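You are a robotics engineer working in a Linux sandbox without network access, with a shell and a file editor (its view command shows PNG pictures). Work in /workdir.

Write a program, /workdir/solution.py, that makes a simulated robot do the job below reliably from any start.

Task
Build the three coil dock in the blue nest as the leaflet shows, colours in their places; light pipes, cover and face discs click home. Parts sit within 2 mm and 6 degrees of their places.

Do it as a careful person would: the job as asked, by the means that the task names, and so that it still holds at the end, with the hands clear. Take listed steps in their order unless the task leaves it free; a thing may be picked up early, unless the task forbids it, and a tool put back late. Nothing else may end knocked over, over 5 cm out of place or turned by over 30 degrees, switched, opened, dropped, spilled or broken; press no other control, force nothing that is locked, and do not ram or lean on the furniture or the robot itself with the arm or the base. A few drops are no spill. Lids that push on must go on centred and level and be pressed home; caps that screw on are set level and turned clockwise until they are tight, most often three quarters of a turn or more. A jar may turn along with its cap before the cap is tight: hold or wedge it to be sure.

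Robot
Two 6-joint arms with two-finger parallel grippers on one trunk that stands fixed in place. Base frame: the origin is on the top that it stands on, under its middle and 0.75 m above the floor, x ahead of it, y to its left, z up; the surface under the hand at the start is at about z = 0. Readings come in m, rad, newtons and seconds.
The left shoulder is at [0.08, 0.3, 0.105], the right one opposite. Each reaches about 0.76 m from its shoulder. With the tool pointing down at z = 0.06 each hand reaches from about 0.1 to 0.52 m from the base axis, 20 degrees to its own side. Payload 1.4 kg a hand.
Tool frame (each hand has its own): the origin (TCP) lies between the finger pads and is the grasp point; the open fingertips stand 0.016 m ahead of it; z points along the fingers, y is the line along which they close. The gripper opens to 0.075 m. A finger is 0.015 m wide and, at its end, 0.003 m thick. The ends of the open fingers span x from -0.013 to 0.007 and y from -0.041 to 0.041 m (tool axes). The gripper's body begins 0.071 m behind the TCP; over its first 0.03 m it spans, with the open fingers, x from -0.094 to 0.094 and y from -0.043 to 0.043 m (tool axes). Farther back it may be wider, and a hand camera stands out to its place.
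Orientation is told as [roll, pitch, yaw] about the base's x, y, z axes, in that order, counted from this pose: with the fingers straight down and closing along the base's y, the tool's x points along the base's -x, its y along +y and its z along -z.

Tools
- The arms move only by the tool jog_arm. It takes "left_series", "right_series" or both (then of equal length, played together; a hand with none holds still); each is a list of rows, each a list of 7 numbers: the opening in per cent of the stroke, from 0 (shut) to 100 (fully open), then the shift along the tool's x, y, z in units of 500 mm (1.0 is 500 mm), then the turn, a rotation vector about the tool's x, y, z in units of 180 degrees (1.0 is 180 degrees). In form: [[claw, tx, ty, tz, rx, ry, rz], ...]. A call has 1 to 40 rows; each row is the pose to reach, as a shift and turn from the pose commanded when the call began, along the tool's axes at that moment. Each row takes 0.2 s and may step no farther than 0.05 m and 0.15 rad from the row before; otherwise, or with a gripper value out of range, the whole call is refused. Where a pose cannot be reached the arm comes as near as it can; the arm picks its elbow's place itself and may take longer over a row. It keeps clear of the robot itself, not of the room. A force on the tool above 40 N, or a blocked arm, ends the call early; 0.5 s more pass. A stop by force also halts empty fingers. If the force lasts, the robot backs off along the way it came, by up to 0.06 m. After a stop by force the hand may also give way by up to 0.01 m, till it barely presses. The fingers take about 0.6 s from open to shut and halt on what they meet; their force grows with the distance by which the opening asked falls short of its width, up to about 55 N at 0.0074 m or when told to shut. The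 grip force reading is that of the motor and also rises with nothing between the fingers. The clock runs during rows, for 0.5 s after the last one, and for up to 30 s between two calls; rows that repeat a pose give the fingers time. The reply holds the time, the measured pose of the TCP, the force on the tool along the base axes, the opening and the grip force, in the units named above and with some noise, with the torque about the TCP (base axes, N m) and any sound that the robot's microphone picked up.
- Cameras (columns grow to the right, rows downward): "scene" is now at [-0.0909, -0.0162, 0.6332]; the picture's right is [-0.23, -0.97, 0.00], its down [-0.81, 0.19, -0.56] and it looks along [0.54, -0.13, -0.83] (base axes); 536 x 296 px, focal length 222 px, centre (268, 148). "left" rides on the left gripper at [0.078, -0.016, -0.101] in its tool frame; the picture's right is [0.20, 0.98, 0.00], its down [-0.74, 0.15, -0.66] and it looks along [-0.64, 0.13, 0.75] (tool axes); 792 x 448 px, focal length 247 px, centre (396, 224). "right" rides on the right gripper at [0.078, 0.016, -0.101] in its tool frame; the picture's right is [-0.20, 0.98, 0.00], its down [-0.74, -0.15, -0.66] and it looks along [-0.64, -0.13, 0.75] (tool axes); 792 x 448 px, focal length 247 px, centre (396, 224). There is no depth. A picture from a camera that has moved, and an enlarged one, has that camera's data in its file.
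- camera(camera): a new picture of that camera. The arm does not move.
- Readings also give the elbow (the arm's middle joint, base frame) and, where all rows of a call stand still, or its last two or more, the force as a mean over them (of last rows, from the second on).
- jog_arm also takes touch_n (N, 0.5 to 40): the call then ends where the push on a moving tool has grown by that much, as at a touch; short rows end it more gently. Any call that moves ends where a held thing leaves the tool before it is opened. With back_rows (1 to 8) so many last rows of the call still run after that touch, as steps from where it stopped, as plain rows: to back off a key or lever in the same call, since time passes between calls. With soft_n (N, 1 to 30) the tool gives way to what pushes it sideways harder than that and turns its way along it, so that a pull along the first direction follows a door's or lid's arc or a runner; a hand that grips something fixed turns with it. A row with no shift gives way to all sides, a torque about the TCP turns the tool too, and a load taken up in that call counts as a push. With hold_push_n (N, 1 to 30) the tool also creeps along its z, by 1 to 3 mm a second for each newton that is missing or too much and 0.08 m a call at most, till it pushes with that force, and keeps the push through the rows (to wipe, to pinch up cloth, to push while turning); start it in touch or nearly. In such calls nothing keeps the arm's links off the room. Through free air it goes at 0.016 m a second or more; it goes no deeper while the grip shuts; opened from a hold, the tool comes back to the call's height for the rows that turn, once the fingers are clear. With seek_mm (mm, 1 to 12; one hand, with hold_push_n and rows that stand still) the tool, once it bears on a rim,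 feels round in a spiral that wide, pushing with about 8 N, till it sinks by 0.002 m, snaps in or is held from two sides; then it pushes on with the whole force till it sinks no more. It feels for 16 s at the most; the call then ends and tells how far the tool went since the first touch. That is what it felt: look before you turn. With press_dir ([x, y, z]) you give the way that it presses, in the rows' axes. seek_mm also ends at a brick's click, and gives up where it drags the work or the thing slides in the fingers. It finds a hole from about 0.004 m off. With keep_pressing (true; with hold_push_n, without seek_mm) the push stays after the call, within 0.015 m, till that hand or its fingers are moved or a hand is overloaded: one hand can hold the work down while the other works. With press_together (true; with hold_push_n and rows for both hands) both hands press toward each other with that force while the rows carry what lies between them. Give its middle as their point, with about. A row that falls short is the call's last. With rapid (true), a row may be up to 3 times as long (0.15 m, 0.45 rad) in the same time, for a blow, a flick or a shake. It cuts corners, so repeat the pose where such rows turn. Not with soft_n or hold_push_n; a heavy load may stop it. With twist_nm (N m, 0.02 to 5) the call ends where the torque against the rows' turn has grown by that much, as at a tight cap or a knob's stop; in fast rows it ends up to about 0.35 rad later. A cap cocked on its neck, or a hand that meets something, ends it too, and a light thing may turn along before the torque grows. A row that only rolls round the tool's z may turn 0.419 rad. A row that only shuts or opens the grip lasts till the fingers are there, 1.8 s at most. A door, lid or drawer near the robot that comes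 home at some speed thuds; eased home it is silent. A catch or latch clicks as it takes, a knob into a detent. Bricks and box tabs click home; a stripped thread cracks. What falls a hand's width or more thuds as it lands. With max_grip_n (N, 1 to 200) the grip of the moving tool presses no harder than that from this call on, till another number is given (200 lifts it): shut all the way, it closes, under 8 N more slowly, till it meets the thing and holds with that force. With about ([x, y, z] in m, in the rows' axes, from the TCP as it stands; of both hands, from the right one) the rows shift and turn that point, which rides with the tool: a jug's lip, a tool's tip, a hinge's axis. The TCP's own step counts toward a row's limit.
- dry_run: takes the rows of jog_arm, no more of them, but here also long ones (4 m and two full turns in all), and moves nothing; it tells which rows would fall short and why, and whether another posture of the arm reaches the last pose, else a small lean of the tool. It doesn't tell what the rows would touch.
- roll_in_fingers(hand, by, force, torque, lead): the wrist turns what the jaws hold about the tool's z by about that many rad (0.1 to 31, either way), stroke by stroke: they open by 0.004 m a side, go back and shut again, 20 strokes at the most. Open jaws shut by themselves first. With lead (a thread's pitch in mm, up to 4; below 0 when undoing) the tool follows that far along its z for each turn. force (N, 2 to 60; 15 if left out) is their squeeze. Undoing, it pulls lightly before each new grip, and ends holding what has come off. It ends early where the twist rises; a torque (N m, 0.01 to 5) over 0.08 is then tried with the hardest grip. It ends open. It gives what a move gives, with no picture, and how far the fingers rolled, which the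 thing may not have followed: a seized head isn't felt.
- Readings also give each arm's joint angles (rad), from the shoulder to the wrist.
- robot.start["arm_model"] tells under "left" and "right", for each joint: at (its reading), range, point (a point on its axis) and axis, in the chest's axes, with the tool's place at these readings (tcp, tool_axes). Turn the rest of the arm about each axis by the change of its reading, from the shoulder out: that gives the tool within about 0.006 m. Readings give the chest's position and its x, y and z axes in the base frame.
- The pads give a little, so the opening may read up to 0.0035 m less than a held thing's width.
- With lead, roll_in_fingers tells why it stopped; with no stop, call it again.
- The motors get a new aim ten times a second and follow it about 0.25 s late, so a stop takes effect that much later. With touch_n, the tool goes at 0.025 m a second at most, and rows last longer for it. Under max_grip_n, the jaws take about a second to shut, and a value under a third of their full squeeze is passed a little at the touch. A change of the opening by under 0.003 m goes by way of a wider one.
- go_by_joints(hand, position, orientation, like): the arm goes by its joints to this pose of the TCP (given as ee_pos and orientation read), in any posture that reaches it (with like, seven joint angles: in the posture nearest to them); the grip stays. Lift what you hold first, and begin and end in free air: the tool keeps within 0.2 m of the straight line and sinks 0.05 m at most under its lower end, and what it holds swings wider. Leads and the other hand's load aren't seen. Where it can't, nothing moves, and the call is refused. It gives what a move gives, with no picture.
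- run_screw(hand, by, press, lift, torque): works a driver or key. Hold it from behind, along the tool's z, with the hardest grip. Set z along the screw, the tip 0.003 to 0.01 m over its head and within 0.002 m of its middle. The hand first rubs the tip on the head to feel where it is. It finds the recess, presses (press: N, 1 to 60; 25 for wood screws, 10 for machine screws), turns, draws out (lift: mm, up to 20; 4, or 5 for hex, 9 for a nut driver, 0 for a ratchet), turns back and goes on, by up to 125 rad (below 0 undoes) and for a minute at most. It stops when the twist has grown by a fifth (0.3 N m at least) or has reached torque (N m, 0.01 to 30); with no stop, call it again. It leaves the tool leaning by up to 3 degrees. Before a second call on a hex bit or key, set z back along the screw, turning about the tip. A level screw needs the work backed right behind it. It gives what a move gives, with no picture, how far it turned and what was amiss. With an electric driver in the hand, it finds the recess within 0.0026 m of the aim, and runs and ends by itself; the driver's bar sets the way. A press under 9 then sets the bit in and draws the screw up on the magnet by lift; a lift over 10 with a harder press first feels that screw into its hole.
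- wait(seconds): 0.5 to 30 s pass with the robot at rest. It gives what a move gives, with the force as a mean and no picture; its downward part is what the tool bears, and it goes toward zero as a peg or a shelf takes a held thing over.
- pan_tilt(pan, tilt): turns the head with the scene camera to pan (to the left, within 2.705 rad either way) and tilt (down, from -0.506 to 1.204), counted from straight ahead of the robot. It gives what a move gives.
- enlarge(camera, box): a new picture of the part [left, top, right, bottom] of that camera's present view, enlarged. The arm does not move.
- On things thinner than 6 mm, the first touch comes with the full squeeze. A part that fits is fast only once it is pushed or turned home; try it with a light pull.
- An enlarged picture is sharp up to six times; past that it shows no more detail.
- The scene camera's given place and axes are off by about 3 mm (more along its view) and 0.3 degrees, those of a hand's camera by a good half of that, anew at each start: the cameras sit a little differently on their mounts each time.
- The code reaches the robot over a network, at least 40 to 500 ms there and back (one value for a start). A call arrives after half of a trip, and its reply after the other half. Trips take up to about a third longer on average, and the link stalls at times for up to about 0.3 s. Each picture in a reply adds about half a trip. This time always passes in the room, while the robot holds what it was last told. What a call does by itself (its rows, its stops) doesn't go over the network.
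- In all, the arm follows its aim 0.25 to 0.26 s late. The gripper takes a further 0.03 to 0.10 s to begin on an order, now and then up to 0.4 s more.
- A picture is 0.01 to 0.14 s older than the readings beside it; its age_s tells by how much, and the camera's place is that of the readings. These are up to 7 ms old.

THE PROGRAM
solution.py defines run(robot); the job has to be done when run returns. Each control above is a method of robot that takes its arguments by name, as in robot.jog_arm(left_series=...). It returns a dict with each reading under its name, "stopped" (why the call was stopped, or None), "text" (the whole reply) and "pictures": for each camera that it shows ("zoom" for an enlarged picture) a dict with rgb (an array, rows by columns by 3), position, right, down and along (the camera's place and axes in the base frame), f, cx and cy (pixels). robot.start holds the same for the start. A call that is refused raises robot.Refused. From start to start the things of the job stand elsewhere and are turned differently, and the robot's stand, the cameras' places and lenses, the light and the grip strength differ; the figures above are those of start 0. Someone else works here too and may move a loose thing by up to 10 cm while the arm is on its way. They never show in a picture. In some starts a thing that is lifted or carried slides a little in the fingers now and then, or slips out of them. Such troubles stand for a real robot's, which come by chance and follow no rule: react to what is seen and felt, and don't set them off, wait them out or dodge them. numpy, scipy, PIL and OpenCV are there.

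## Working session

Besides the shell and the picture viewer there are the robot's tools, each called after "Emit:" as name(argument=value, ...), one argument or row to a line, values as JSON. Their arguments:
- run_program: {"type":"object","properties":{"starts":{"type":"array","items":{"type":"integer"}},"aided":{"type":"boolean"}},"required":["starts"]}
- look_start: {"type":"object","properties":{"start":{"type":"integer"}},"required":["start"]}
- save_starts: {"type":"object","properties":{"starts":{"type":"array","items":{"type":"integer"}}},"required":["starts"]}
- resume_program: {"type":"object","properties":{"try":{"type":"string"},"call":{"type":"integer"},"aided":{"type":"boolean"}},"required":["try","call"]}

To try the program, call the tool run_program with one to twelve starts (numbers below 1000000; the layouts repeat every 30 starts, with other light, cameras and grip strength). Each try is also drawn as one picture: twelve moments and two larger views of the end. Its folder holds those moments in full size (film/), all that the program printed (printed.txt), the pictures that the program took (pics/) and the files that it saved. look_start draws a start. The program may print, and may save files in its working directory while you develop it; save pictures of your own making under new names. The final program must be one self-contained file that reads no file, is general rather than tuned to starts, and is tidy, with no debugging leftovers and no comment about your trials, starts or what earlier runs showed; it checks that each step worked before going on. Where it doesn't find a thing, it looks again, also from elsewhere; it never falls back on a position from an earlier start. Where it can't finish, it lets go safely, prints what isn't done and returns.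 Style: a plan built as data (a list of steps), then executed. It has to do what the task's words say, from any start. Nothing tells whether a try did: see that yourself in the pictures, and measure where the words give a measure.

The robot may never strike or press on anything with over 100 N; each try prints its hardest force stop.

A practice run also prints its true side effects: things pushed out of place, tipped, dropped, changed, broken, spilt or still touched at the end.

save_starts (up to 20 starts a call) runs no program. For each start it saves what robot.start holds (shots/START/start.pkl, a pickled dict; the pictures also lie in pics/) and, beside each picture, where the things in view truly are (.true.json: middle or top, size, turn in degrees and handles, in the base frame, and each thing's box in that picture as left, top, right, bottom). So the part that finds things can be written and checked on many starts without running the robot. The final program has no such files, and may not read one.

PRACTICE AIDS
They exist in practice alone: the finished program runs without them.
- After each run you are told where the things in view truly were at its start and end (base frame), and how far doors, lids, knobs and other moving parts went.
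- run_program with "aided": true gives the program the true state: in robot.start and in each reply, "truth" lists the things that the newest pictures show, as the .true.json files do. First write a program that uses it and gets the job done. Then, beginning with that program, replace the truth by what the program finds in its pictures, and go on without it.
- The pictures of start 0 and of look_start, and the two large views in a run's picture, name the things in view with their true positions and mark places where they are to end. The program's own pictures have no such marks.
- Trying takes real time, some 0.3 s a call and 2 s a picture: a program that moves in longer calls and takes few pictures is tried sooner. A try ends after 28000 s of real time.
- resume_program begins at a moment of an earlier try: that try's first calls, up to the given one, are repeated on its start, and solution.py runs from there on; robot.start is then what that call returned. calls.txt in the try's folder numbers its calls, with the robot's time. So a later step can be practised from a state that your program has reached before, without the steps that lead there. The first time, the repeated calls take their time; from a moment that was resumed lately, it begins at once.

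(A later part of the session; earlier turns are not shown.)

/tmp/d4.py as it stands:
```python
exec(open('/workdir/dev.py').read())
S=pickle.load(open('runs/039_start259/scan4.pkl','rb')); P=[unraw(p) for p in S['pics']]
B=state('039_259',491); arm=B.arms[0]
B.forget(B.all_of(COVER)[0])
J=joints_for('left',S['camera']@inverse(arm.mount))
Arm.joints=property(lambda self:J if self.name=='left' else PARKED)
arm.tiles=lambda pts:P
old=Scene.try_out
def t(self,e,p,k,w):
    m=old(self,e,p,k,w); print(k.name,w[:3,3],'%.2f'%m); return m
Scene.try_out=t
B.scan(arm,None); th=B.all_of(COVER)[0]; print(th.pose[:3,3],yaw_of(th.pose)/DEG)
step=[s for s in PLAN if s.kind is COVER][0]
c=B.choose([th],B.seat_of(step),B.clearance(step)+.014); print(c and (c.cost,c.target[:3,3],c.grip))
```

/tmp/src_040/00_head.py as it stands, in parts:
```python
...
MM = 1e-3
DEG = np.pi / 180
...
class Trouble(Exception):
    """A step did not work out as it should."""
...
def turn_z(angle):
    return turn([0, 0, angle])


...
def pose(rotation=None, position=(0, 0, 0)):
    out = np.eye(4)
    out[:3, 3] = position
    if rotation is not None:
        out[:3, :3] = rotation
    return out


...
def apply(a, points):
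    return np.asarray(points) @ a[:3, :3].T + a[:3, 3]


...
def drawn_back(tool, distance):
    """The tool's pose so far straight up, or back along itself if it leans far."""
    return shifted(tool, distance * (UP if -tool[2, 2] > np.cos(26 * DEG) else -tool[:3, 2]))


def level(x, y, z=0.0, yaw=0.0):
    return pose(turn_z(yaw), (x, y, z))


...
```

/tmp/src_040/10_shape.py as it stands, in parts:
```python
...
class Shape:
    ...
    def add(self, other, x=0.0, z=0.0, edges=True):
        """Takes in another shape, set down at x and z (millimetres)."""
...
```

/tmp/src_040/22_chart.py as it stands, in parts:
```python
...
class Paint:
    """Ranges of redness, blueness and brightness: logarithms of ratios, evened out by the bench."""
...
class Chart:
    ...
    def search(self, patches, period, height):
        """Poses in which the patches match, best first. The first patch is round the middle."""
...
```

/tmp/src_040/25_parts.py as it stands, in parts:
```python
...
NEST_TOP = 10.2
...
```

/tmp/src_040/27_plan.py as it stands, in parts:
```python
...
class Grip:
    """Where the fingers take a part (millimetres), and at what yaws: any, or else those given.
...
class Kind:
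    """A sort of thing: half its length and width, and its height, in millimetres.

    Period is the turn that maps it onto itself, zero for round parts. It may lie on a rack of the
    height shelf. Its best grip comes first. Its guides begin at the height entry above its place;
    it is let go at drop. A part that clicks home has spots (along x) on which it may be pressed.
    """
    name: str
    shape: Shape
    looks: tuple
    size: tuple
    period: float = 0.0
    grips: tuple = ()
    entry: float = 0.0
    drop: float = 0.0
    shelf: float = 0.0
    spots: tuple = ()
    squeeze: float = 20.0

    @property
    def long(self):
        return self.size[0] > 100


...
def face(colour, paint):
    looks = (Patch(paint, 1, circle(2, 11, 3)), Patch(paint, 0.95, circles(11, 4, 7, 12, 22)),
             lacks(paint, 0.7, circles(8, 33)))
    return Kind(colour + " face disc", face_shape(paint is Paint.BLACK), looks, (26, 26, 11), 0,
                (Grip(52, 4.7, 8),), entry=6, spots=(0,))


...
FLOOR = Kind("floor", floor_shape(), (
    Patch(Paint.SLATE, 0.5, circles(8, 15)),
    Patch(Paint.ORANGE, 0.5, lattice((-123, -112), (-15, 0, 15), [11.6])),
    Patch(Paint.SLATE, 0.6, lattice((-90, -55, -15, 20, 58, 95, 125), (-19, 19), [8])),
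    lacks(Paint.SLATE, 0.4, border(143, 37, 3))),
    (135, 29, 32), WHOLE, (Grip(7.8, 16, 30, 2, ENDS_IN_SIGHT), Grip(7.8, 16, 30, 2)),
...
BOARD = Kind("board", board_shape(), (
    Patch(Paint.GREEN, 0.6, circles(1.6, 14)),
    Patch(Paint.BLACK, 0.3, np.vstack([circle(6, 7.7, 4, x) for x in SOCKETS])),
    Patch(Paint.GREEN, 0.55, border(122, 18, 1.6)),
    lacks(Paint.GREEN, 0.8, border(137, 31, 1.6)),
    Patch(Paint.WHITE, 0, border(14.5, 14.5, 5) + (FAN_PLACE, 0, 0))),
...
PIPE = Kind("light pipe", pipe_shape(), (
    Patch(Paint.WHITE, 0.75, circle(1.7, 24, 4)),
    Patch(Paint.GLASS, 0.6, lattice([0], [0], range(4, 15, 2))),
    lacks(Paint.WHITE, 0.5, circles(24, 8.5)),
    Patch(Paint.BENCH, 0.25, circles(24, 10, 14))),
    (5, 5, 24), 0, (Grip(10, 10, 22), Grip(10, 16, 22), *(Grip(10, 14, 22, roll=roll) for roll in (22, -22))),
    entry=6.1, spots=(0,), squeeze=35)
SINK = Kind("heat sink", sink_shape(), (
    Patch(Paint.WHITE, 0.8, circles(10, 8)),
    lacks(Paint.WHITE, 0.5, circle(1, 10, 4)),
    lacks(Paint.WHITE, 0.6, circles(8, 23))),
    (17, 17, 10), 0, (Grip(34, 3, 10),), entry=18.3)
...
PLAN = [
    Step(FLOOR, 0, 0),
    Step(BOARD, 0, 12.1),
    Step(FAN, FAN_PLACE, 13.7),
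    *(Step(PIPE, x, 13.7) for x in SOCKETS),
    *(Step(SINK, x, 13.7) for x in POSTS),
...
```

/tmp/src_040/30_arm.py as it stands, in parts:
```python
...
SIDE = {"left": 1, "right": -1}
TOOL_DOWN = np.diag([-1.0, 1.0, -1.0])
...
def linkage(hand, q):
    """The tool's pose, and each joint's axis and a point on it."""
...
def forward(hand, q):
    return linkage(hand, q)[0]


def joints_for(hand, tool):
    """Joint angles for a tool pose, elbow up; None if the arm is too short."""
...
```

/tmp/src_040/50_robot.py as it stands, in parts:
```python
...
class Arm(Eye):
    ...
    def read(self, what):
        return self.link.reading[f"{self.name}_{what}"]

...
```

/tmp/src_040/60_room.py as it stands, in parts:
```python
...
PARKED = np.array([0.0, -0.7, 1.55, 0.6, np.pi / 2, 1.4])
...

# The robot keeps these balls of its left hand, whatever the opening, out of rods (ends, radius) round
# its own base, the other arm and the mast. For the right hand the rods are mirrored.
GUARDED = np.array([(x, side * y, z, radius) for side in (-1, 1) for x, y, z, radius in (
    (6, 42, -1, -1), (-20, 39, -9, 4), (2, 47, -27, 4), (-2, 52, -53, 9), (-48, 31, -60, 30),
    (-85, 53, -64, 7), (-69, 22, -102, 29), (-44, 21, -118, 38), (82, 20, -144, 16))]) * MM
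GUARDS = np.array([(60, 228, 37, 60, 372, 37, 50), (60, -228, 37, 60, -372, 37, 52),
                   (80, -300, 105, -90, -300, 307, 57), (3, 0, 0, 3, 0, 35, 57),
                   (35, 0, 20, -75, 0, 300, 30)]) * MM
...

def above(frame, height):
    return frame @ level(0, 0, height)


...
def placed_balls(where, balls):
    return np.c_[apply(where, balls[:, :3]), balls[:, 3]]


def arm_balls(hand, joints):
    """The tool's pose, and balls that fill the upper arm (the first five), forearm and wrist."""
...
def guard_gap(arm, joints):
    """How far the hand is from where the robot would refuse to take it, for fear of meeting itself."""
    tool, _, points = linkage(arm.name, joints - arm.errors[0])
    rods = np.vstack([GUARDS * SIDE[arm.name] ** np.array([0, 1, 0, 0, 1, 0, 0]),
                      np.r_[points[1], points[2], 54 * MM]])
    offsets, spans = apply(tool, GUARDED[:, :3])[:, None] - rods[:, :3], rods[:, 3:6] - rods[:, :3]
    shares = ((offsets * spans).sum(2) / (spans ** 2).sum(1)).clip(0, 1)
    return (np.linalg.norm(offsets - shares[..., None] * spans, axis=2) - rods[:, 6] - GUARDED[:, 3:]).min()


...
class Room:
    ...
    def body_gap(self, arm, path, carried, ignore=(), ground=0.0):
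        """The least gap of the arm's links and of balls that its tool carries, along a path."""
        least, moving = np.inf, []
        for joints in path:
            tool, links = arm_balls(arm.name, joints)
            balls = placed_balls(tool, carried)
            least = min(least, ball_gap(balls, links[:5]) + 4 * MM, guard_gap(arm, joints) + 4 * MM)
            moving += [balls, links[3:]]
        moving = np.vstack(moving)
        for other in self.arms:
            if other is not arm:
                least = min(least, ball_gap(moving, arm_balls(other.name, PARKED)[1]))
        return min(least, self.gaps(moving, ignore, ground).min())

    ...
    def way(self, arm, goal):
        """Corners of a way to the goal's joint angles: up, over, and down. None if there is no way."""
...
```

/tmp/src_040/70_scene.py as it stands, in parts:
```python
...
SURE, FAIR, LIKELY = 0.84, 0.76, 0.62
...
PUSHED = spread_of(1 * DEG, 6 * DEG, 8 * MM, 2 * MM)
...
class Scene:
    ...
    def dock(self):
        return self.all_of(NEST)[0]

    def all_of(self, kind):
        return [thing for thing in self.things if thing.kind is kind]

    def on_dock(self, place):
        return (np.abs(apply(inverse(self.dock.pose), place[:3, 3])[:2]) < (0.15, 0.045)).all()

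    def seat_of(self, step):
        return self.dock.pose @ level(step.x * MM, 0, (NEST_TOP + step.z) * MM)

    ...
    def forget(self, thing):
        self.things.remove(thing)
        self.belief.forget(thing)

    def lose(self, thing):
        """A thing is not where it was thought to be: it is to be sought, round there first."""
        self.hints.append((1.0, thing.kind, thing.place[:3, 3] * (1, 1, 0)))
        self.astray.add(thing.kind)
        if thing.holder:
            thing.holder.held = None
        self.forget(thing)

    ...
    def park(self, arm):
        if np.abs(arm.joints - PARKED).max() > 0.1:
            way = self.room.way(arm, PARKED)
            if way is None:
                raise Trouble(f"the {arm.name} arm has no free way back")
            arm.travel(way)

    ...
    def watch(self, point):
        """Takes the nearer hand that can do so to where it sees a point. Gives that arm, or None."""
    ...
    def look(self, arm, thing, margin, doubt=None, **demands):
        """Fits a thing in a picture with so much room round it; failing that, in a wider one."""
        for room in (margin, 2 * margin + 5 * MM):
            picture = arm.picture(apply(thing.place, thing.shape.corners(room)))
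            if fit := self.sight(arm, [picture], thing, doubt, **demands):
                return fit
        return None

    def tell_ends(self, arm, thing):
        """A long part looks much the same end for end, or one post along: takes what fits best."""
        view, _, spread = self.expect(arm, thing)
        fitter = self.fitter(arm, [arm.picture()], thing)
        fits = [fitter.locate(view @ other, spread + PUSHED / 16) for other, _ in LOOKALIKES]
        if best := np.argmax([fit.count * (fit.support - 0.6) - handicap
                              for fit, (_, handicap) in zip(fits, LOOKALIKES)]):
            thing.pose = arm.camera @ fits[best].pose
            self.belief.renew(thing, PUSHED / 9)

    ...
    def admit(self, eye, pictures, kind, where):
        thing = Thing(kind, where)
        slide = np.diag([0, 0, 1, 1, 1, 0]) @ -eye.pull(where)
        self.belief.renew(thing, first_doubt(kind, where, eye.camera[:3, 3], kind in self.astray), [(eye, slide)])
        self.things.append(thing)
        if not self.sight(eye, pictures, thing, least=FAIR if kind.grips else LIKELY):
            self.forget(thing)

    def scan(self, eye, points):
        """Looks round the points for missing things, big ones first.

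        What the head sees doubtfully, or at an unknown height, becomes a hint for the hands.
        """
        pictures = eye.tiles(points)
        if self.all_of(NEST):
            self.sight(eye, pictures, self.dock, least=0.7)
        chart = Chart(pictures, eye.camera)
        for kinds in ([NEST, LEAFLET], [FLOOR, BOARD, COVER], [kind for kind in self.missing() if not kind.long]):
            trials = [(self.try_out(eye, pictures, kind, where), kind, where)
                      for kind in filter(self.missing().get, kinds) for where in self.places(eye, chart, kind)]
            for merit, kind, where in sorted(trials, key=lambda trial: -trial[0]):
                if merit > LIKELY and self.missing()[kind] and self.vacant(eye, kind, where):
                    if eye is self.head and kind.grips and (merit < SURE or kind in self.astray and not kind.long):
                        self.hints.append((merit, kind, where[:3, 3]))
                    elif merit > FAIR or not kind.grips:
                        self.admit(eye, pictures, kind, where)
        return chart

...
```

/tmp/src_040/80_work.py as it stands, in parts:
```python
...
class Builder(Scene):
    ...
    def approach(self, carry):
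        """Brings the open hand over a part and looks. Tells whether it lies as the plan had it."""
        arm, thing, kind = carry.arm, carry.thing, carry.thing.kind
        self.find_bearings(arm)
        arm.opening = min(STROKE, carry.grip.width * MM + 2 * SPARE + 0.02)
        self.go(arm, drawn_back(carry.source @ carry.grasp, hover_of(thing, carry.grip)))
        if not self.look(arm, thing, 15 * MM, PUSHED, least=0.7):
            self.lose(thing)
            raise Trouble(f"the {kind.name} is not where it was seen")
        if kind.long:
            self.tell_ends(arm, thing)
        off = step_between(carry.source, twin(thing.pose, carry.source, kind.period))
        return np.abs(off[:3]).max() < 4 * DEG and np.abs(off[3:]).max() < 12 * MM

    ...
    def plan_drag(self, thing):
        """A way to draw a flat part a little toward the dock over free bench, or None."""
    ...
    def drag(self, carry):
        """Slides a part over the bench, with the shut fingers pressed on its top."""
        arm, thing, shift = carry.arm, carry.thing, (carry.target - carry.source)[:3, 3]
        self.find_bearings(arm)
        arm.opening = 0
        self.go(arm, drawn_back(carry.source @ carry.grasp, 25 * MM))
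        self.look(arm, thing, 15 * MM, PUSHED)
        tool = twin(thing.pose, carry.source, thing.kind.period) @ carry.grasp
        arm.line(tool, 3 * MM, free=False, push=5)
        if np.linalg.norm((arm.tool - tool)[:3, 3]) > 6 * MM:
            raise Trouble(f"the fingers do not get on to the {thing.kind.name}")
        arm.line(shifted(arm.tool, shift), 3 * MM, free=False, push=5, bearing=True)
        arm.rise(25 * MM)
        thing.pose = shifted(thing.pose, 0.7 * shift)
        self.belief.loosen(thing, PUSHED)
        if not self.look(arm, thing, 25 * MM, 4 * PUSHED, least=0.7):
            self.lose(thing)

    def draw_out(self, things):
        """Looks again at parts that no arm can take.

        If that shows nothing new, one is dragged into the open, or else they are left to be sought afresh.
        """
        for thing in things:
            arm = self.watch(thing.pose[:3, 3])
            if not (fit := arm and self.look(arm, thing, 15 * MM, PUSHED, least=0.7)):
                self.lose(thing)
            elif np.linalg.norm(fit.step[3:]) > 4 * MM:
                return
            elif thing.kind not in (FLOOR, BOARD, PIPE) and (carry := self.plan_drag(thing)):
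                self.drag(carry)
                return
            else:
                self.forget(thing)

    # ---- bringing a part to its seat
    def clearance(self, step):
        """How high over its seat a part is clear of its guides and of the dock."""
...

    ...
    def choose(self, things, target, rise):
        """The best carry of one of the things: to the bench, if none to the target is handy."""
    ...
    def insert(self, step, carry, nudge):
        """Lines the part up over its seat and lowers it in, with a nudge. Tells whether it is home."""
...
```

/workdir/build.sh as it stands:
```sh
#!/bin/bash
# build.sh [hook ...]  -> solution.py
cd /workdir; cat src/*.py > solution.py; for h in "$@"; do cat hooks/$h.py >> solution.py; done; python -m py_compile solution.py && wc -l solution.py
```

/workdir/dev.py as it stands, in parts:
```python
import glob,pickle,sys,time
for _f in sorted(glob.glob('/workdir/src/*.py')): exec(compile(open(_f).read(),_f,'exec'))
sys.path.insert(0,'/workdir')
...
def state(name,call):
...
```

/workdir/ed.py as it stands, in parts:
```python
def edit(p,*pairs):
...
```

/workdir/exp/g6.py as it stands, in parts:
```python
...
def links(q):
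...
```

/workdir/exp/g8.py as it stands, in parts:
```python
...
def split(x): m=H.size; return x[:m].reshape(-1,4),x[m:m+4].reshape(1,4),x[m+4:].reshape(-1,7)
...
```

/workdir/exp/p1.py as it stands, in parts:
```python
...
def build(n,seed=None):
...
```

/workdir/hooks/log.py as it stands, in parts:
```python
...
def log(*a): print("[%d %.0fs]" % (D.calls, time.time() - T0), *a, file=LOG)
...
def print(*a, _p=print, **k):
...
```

View /workdir/view/a.png

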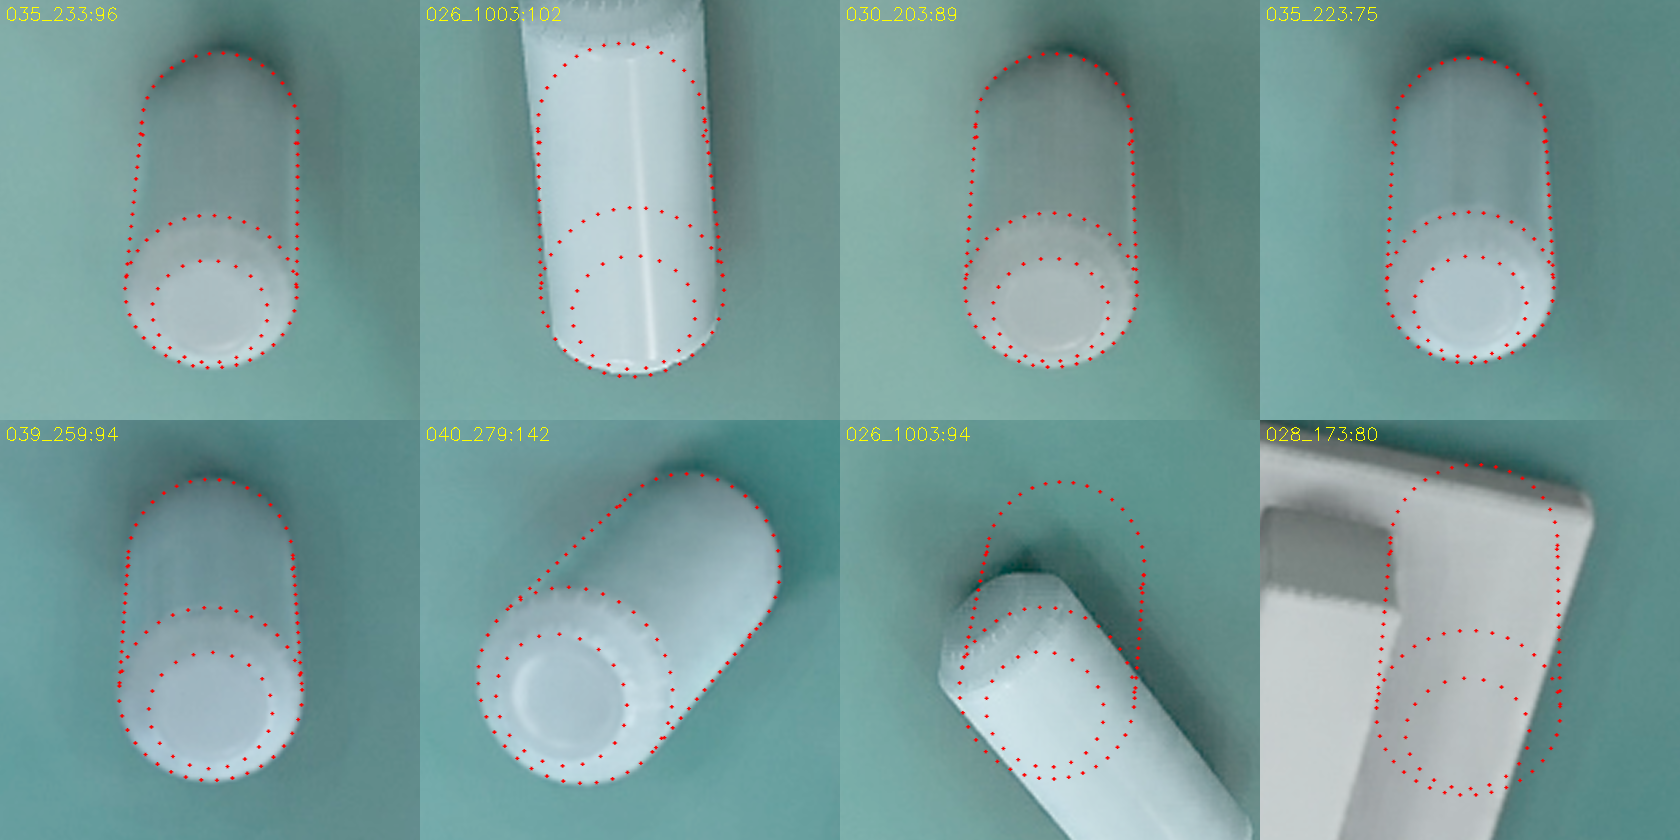

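```bash
cd /workdir && python - <<'E'
import sys; sys.path.insert(0,'/workdir')
from ed import edit
edit('src/27_plan.py',
('''    it is let go at drop. A part that clicks home has spots (along x) on which it may be pressed.
''','''    it is let go at drop. A part that clicks home has spots (along x) on which it may be pressed.
    Faint is the share of its outline that may not show against the bench.
'''),
('''    squeeze: float = 20.0
''','''    squeeze: float = 20.0
    faint: float = 0.0
'''),
('''                (Grip(52, 4.7, 8),), entry=6, spots=(0,))''','''                (Grip(52, 4.7, 8),), entry=6, spots=(0,), faint=0.05 * (paint is Paint.BLACK))'''),
('''    entry=6.1, spots=(0,), squeeze=35)''','''    entry=6.1, spots=(0,), squeeze=35, faint=0.1)'''))
edit('src/70_scene.py',
('''least=FAIR if kind.grips else LIKELY)''','''least=FAIR - kind.faint if kind.grips else LIKELY)'''),
('''elif merit > FAIR or not kind.grips:''','''elif merit > FAIR - kind.faint or not kind.grips:'''),
('''    def tell_ends(self, arm, thing):''','''    def look_again(self, arm, thing, margin=15 * MM, doubt=PUSHED):
        """Fits a loose part that may have been pushed. If it is not there, it counts as lost."""
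        fit = self.look(arm, thing, margin, doubt, least=0.7 - thing.kind.faint)
        if not fit:
            self.lose(thing)
        return fit

    def tell_ends(self, arm, thing):'''))
edit('src/80_work.py',
('''        if not self.look(arm, thing, 15 * MM, PUSHED, least=0.7):
            self.lose(thing)
            raise Trouble(f"the {kind.name} is not where it was seen")''','''        if not self.look_again(arm, thing):
            raise Trouble(f"the {kind.name} is not where it was seen")'''),
('''        if not self.look(arm, thing, 25 * MM, 4 * PUSHED, least=0.7):
            self.lose(thing)
''','''        self.look_again(arm, thing, 25 * MM, 4 * PUSHED)
'''),
('''            arm = self.watch(thing.pose[:3, 3])
            if not (fit := arm and self.look(arm, thing, 15 * MM, PUSHED, least=0.7)):
                self.lose(thing)
            elif np.linalg.norm(fit.step[3:]) > 4 * MM:
                return
            elif thing.kind not in (FLOOR, BOARD, PIPE) and (carry := self.plan_drag(thing)):
                self.drag(carry)
                return
            else:
                self.forget(thing)
''','''            if not (arm := self.watch(thing.pose[:3, 3])):
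                self.lose(thing)
            elif fit := self.look_again(arm, thing):
                if np.linalg.norm(fit.step[3:]) > 4 * MM:
                    return
                if thing.kind not in (FLOOR, BOARD, PIPE) and (carry := self.plan_drag(thing)):
                    self.drag(carry)
                    return
                self.forget(thing)
'''))
edit('src/60_room.py',
('''# The robot keeps these balls of its left hand, whatever the opening, out of rods (ends, radius) round
# its own base, the other arm and the mast. For the right hand the rods are mirrored.''','''# The robot keeps its left wrist and these balls of the hand, whatever the opening, out of rods (ends,
# radius) round its own base, the other arm and the mast. For the right hand the rods are mirrored.'''),
('''    tool, _, points = linkage(arm.name, joints - arm.errors[0])
    rods = np.vstack([GUARDS * SIDE[arm.name] ** np.array([0, 1, 0, 0, 1, 0, 0]),
                      np.r_[points[1], points[2], 54 * MM]])
    offsets, spans = apply(tool, GUARDED[:, :3])[:, None] - rods[:, :3], rods[:, 3:6] - rods[:, :3]
    shares = ((offsets * spans).sum(2) / (spans ** 2).sum(1)).clip(0, 1)
    return (np.linalg.norm(offsets - shares[..., None] * spans, axis=2) - rods[:, 6] - GUARDED[:, 3:]).min()
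''','''    tool, links = arm_balls(arm.name, joints - arm.errors[0])
    balls = np.vstack([placed_balls(tool, GUARDED), links[-1]])
    rods = np.vstack([GUARDS * SIDE[arm.name] ** np.array([0, 1, 0, 0, 1, 0, 0]),
                      np.r_[links[0, :3], links[4, :3], 54 * MM]])
    offsets, spans = balls[:, None, :3] - rods[:, :3], rods[:, 3:6] - rods[:, :3]
    shares = ((offsets * spans).sum(2) / (spans ** 2).sum(1)).clip(0, 1)
    return (np.linalg.norm(offsets - shares[..., None] * spans, axis=2) - rods[:, 6] - balls[:, 3:]).min()
'''))
E
cat > /tmp/d8.py <<'E'
exec(open('/workdir/dev.py').read())
for c in (276,280,284):
    B=state('040_293',c); arm=B.arms[0]; print(c,'guard %.1f'%(guard_gap(arm,arm.joints)/MM))
    goal=joints_for('left',drawn_back(pose(turn_z(np.pi)@TOOL_DOWN,(.25,-.036,.06)),.02))
    w=B.room.way(arm,goal); print('  way',w and [(forward('left',j)[:3,3].round(3).tolist(),round(guard_gap(arm,j)/MM,1)) for j in w])
B=state('040_293',276); arm=B.arms[0]; th=arm.held; arm.held=None; th.holder=None; th.pose=level(.047,-.174,0,0)
step=[s for s in PLAN if s.kind is SINK][2]
c=B.choose([th],B.seat_of(step),B.clearance(step)+.014); print(c and (c.cost,c.arm.name,c.target[:3,3],c.grip,np.arcsin(-c.grasp[2,0])/DEG))
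if c:
  for h in (0,.01,.03,.05,.07): print(h,guard_gap(c.arm,joints_for(c.arm.name,drawn_back(c.source@c.grasp,h)))/MM)
E
python /tmp/d8.py; cat /tmp/p1.py
```

```text
276 guard 5.2
  way [([0.043, -0.183, 0.108], np.float64(8.6)), ([0.107, -0.163, 0.105], np.float64(19.2)), ([0.165, -0.13, 0.07], np.float64(32.8)), ([0.213, -0.087, 0.091], np.float64(98.2)), ([0.25, -0.036, 0.08], np.float64(121.4)), ([0.25, -0.036, 0.08], np.float64(121.4))]
280 guard 5.3
  way [([0.048, -0.15, 0.155], np.float64(25.3)), ([0.126, -0.128, 0.132], np.float64(53.2)), ([0.195, -0.089, 0.106], np.float64(87.6)), ([0.25, -0.036, 0.08], np.float64(121.4)), ([0.25, -0.036, 0.08], np.float64(121.4))]
284 guard 5.2
  way [([0.043, -0.184, 0.106], np.float64(7.4)), ([0.107, -0.163, 0.103], np.float64(18.5)), ([0.165, -0.13, 0.068], np.float64(31.8)), ([0.213, -0.087, 0.091], np.float64(98.0)), ([0.25, -0.036, 0.08], np.float64(121.4)), ([0.25, -0.036, 0.08], np.float64(121.4))]
(np.float64(4.412110145108702), 'left', array([ 0.254, -0.036,  0.024]), Grip(width=34, tips=3, top=10, x=0.0, yaws=(), push=0.0, roll=0.0), np.float64(-8.0))
0 4.545216394332446
0.01 4.822879581979952
0.03 10.468466039784067
0.05 18.904835841311222
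0.07 20.202096797166224
exec(open('/workdir/dev.py').read())
import json
class R:
    class Refused(Exception): pass
def layout(n):
    T={}
    for f in glob.glob('/workdir/shots/%d/pics/*.true.json'%n):
        j=json.load(open(f)); 
        for t in (j['things'] if isinstance(j,dict) else j): T[(t['name'],*np.round(t['centre'][:2],2))]=t
    return list(T.values())
def build(n,seed=None):
    R.start=pickle.load(open('/workdir/shots/%d/start.pkl'%n,'rb')); B=Builder(R); L=layout(n); T=truth_things(L)
    if not any(k is NEST for k,_,_ in T): return None,L
    for k,w,_ in T: B.things.append(Thing(k,w))
    N=B.dock.pose[:3,3]; B.things.append(Thing(LEAFLET,level(N[0]+.22,N[1]+.02))); B.dock.shape=nest_shape()
    B.room.fence(np.array([-.06,N[1]-.6]),np.array([N[0]+.435,N[1]+.6]))
    X,Y=np.meshgrid(Chart.XS,Chart.YS,indexing='ij'); B.bare=(abs(Y-N[1])<.6)&~((abs(X-N[0]+.025)<.068)&(abs(Y-N[1]+.305)<.108))&~((abs(X-N[0])<.05)&(abs(Y-N[1]-.305)<.14))
    if seed is not None:
        rng=np.random.default_rng(seed)
        for a in B.arms: a.errors[0]+=JOINT_ERROR*rng.standard_normal(6)
    return B,L
if __name__=='__main__':
  for n in map(int,sys.argv[1:]):
    B,L=build(n)
    if B is None: print(n,'no nest',len(L)); continue
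    out=[]; t0=time.process_time()
    for step in PLAN:
        things=B.all_of(step.kind); target=above(B.seat_of(step),step.kind.drop*MM)
        if things:
            c=B.choose(things,target,B.clearance(step)+14*MM)
            th=c.thing if c else things[-1]
            if c is None or c.cost>(4 if B.on_dock(c.target) else 7): out.append('%s(%.2f,%.2f):'%(step.kind.name,*th.pose[:2,3])+('NONE' if c is None else '%s%.1f/g%d/%d'%('' if B.on_dock(c.target) else 'R',c.cost,step.kind.grips.index(c.grip),round(np.arcsin(-c.grasp[2,0])/DEG))))
            B.things.remove(th)
        else: out.append('-'+step.kind.name[:5])
        B.dock.shape.add(step.kind.shape,step.x,NEST_TOP+step.z)
    print(n,'%.0fs'%(time.process_time()-t0),*out,flush=True)
```

```bash
cd /workdir && python - <<'E'
import glob,re,collections
C=collections.Counter()
for f in sorted(glob.glob('runs/0[1-4]*/log.txt')):
    if '1003' in f: continue
    last=None
    for l in open(f):
        m=re.search(r'TAKE (.*?) \[',l)
        if m: last=m[1]
        if 'PRINT' in l and 'left the tool' in l: C[last]+=1; 
        if 'PRINT' in l and 'left the tool' in l and last in('light pipe','fan'): print(f,last,l[:12])
print(C)
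E
```

```text
Counter({'cover': 8, 'ferrite': 6, 'heat sink': 6, 'board': 5, 'black face disc': 5, 'pink face disc': 3, 'yellow coil': 1, 'grey face disc': 1, 'red coil': 1})
```

```bash
cd /workdir && grep -n "PARKED" src/*.py && python - <<'E'
import sys; sys.path.insert(0,'/workdir')
from ed import edit
edit('src/60_room.py',
('''arm_balls(other.name, PARKED)[1]''','''arm_balls(other.name, parked(other))[1]'''),
('''def above(frame, height):''','''def parked(arm):
    """The joint angles at which an arm waits. They are fixed in its readings, as the guards round it are."""
    return PARKED + arm.errors[0]


def above(frame, height):'''))
edit('src/70_scene.py',
('''        if np.abs(arm.joints - PARKED).max() > 0.1:
            way = self.room.way(arm, PARKED)''','''        if np.abs(arm.joints - parked(arm)).max() > 0.1:
            way = self.room.way(arm, parked(arm))'''))
E
nproc; (time python /tmp/p1.py 0 1 2 3 4 5 6 7 8 9 10 11 12 13 14 > /tmp/pa.txt) 2>&1 | grep real & python /tmp/p1.py 15 16 17 18 19 20 21 22 23 24 25 26 27 28 29 > /tmp/pb.txt; wait; cat /tmp/pa.txt /tmp/pb.txt
```

```text
src/60_room.py:8:PARKED = np.array([0.0, -0.7, 1.55, 0.6, np.pi / 2, 1.4])
src/60_room.py:154:                least = min(least, ball_gap(moving, arm_balls(other.name, PARKED)[1]))
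src/70_scene.py:96:        if np.abs(arm.joints - PARKED).max() > 0.1:
src/70_scene.py:97:            way = self.room.way(arm, PARKED)
2
real	1m47.041s
0 no nest 16
1 11s -light -light -pink 
2 7s fan(0.52,-0.35):4.4/g0/-22 -light -light -light
3 10s -black -grey  -pink 
4 10s -light -grey  -pink 
5 no nest 16
6 14s -black -grey  -pink 
7 9s -light -grey  -pink 
8 no nest 16
9 8s -light -light grey face disc(0.59,0.02):NONE -pink 
10 7s -fan -heat  -pink 
11 7s -black -grey  -pink 
12 9s -light -light -pink 
13 no nest 16
14 7s -light -grey  -pink 
15 12s -light -light -pink 
16 10s -light -light -light cover(0.62,0.41):R10.8/g1/40
17 8s -light -grey  -pink 
18 7s -light -grey  -pink 
19 11s -light cover(0.50,0.69):R8.7/g1/30 -grey  -pink 
20 no nest 16
21 9s fan(0.16,-0.27):R8.9/g0/-38 -light -grey  -pink 
22 10s -light -grey  -pink 
23 16s -light -light heat sink(0.04,-0.17):R12.6/g0/-45 -pink 
24 11s -light -light -pink 
25 6s -light -light -red c pink face disc(0.51,-0.64):4.2/g0/-22
26 9s heat sink(0.14,-0.24):4.1/g0/-22 cover(0.48,0.62):R8.2/g1/30 -black -grey  -pink 
27 8s -light -grey  -pink 
28 8s -black -grey  -pink 
29 8s -black -grey  -pink 
```

```bash
cd /workdir && sed -i "s#glob.glob('/workdir/src/\*.py')#glob.glob(__import__('os').environ.get('SRC','/workdir/src')+'/*.py')#" dev.py && (SRC=/tmp/src_040 python /tmp/p1.py 9 21 23 26 16 2 > /tmp/pc.txt &
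cat > /tmp/p2.py <<'E'
exec(open('/tmp/p1.py').read().split("if __name__")[0])
for seed in range(8):
    B,L=build(23,seed)
    for step in PLAN:
        if step.kind is SINK: break
        for t in B.all_of(step.kind)[:1]: B.things.remove(t)
        B.dock.shape.add(step.kind.shape,step.x,NEST_TOP+step.z)
    th=min(B.all_of(SINK),key=lambda t:t.pose[0,3])
    for t in B.all_of(SINK):
        if t is not th: B.things.remove(t)
    step=[s for s in PLAN if s.kind is SINK][2]
    c=B.choose([th],B.seat_of(step),B.clearance(step)+.014)
    print(seed,c and '%s %.1f %s pitch %d'%(c.arm.name,c.cost,B.on_dock(c.target),np.arcsin(-c.grasp[2,0])/DEG), '' if c else bool(B.plan_drag(th)),flush=True)
E
python /tmp/p2.py > /tmp/pd.txt; wait); SRC=/tmp/src_040 python /tmp/p2.py > /tmp/pe.txt; cat /tmp/pc.txt; paste /tmp/pd.txt /tmp/pe.txt
```

```text
9 8s -light -light grey face disc(0.59,0.02):NONE -pink 
21 8s fan(0.16,-0.27):R8.9/g0/-38 -light -grey  -pink 
23 14s -light -light heat sink(0.04,-0.17):R12.6/g0/-45 -pink 
26 9s heat sink(0.14,-0.24):4.1/g0/-22 cover(0.48,0.62):R8.2/g1/30 -black -grey  -pink 
16 11s -light -light -light cover(0.62,0.41):R10.8/g1/40
2 7s fan(0.52,-0.35):4.4/g0/-22 -light -light -light
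0 None True	0 None True
1 right 3.3 True pitch -14 	1 right 3.3 True pitch -14 
2 left 4.5 True pitch 0 	2 left 4.5 True pitch 0 
3 right 2.8 True pitch -14 	3 right 2.8 True pitch -14 
4 None True	4 None True
5 right 2.8 True pitch -14 	5 right 2.8 True pitch -14 
6 right 3.5 True pitch -14 	6 right 3.5 True pitch -14 
7 right 12.2 False pitch -45 	7 right 12.2 False pitch -45 
```

```bash
cd /workdir && ./build.sh log; rm -rf /tmp/src_041; cp -r src /tmp/src_041; python /tmp/d4.py | tail -2
```

```text
2516 solution.py
[0.478 0.7   0.002] 121.9039819074616
(np.float64(11.086634930498704), array([0.44, 0.4 , 0.  ]), Grip(width=28.6, tips=25, top=33, x=-35, yaws=(90, 270), push=0.0, roll=0.0))
```

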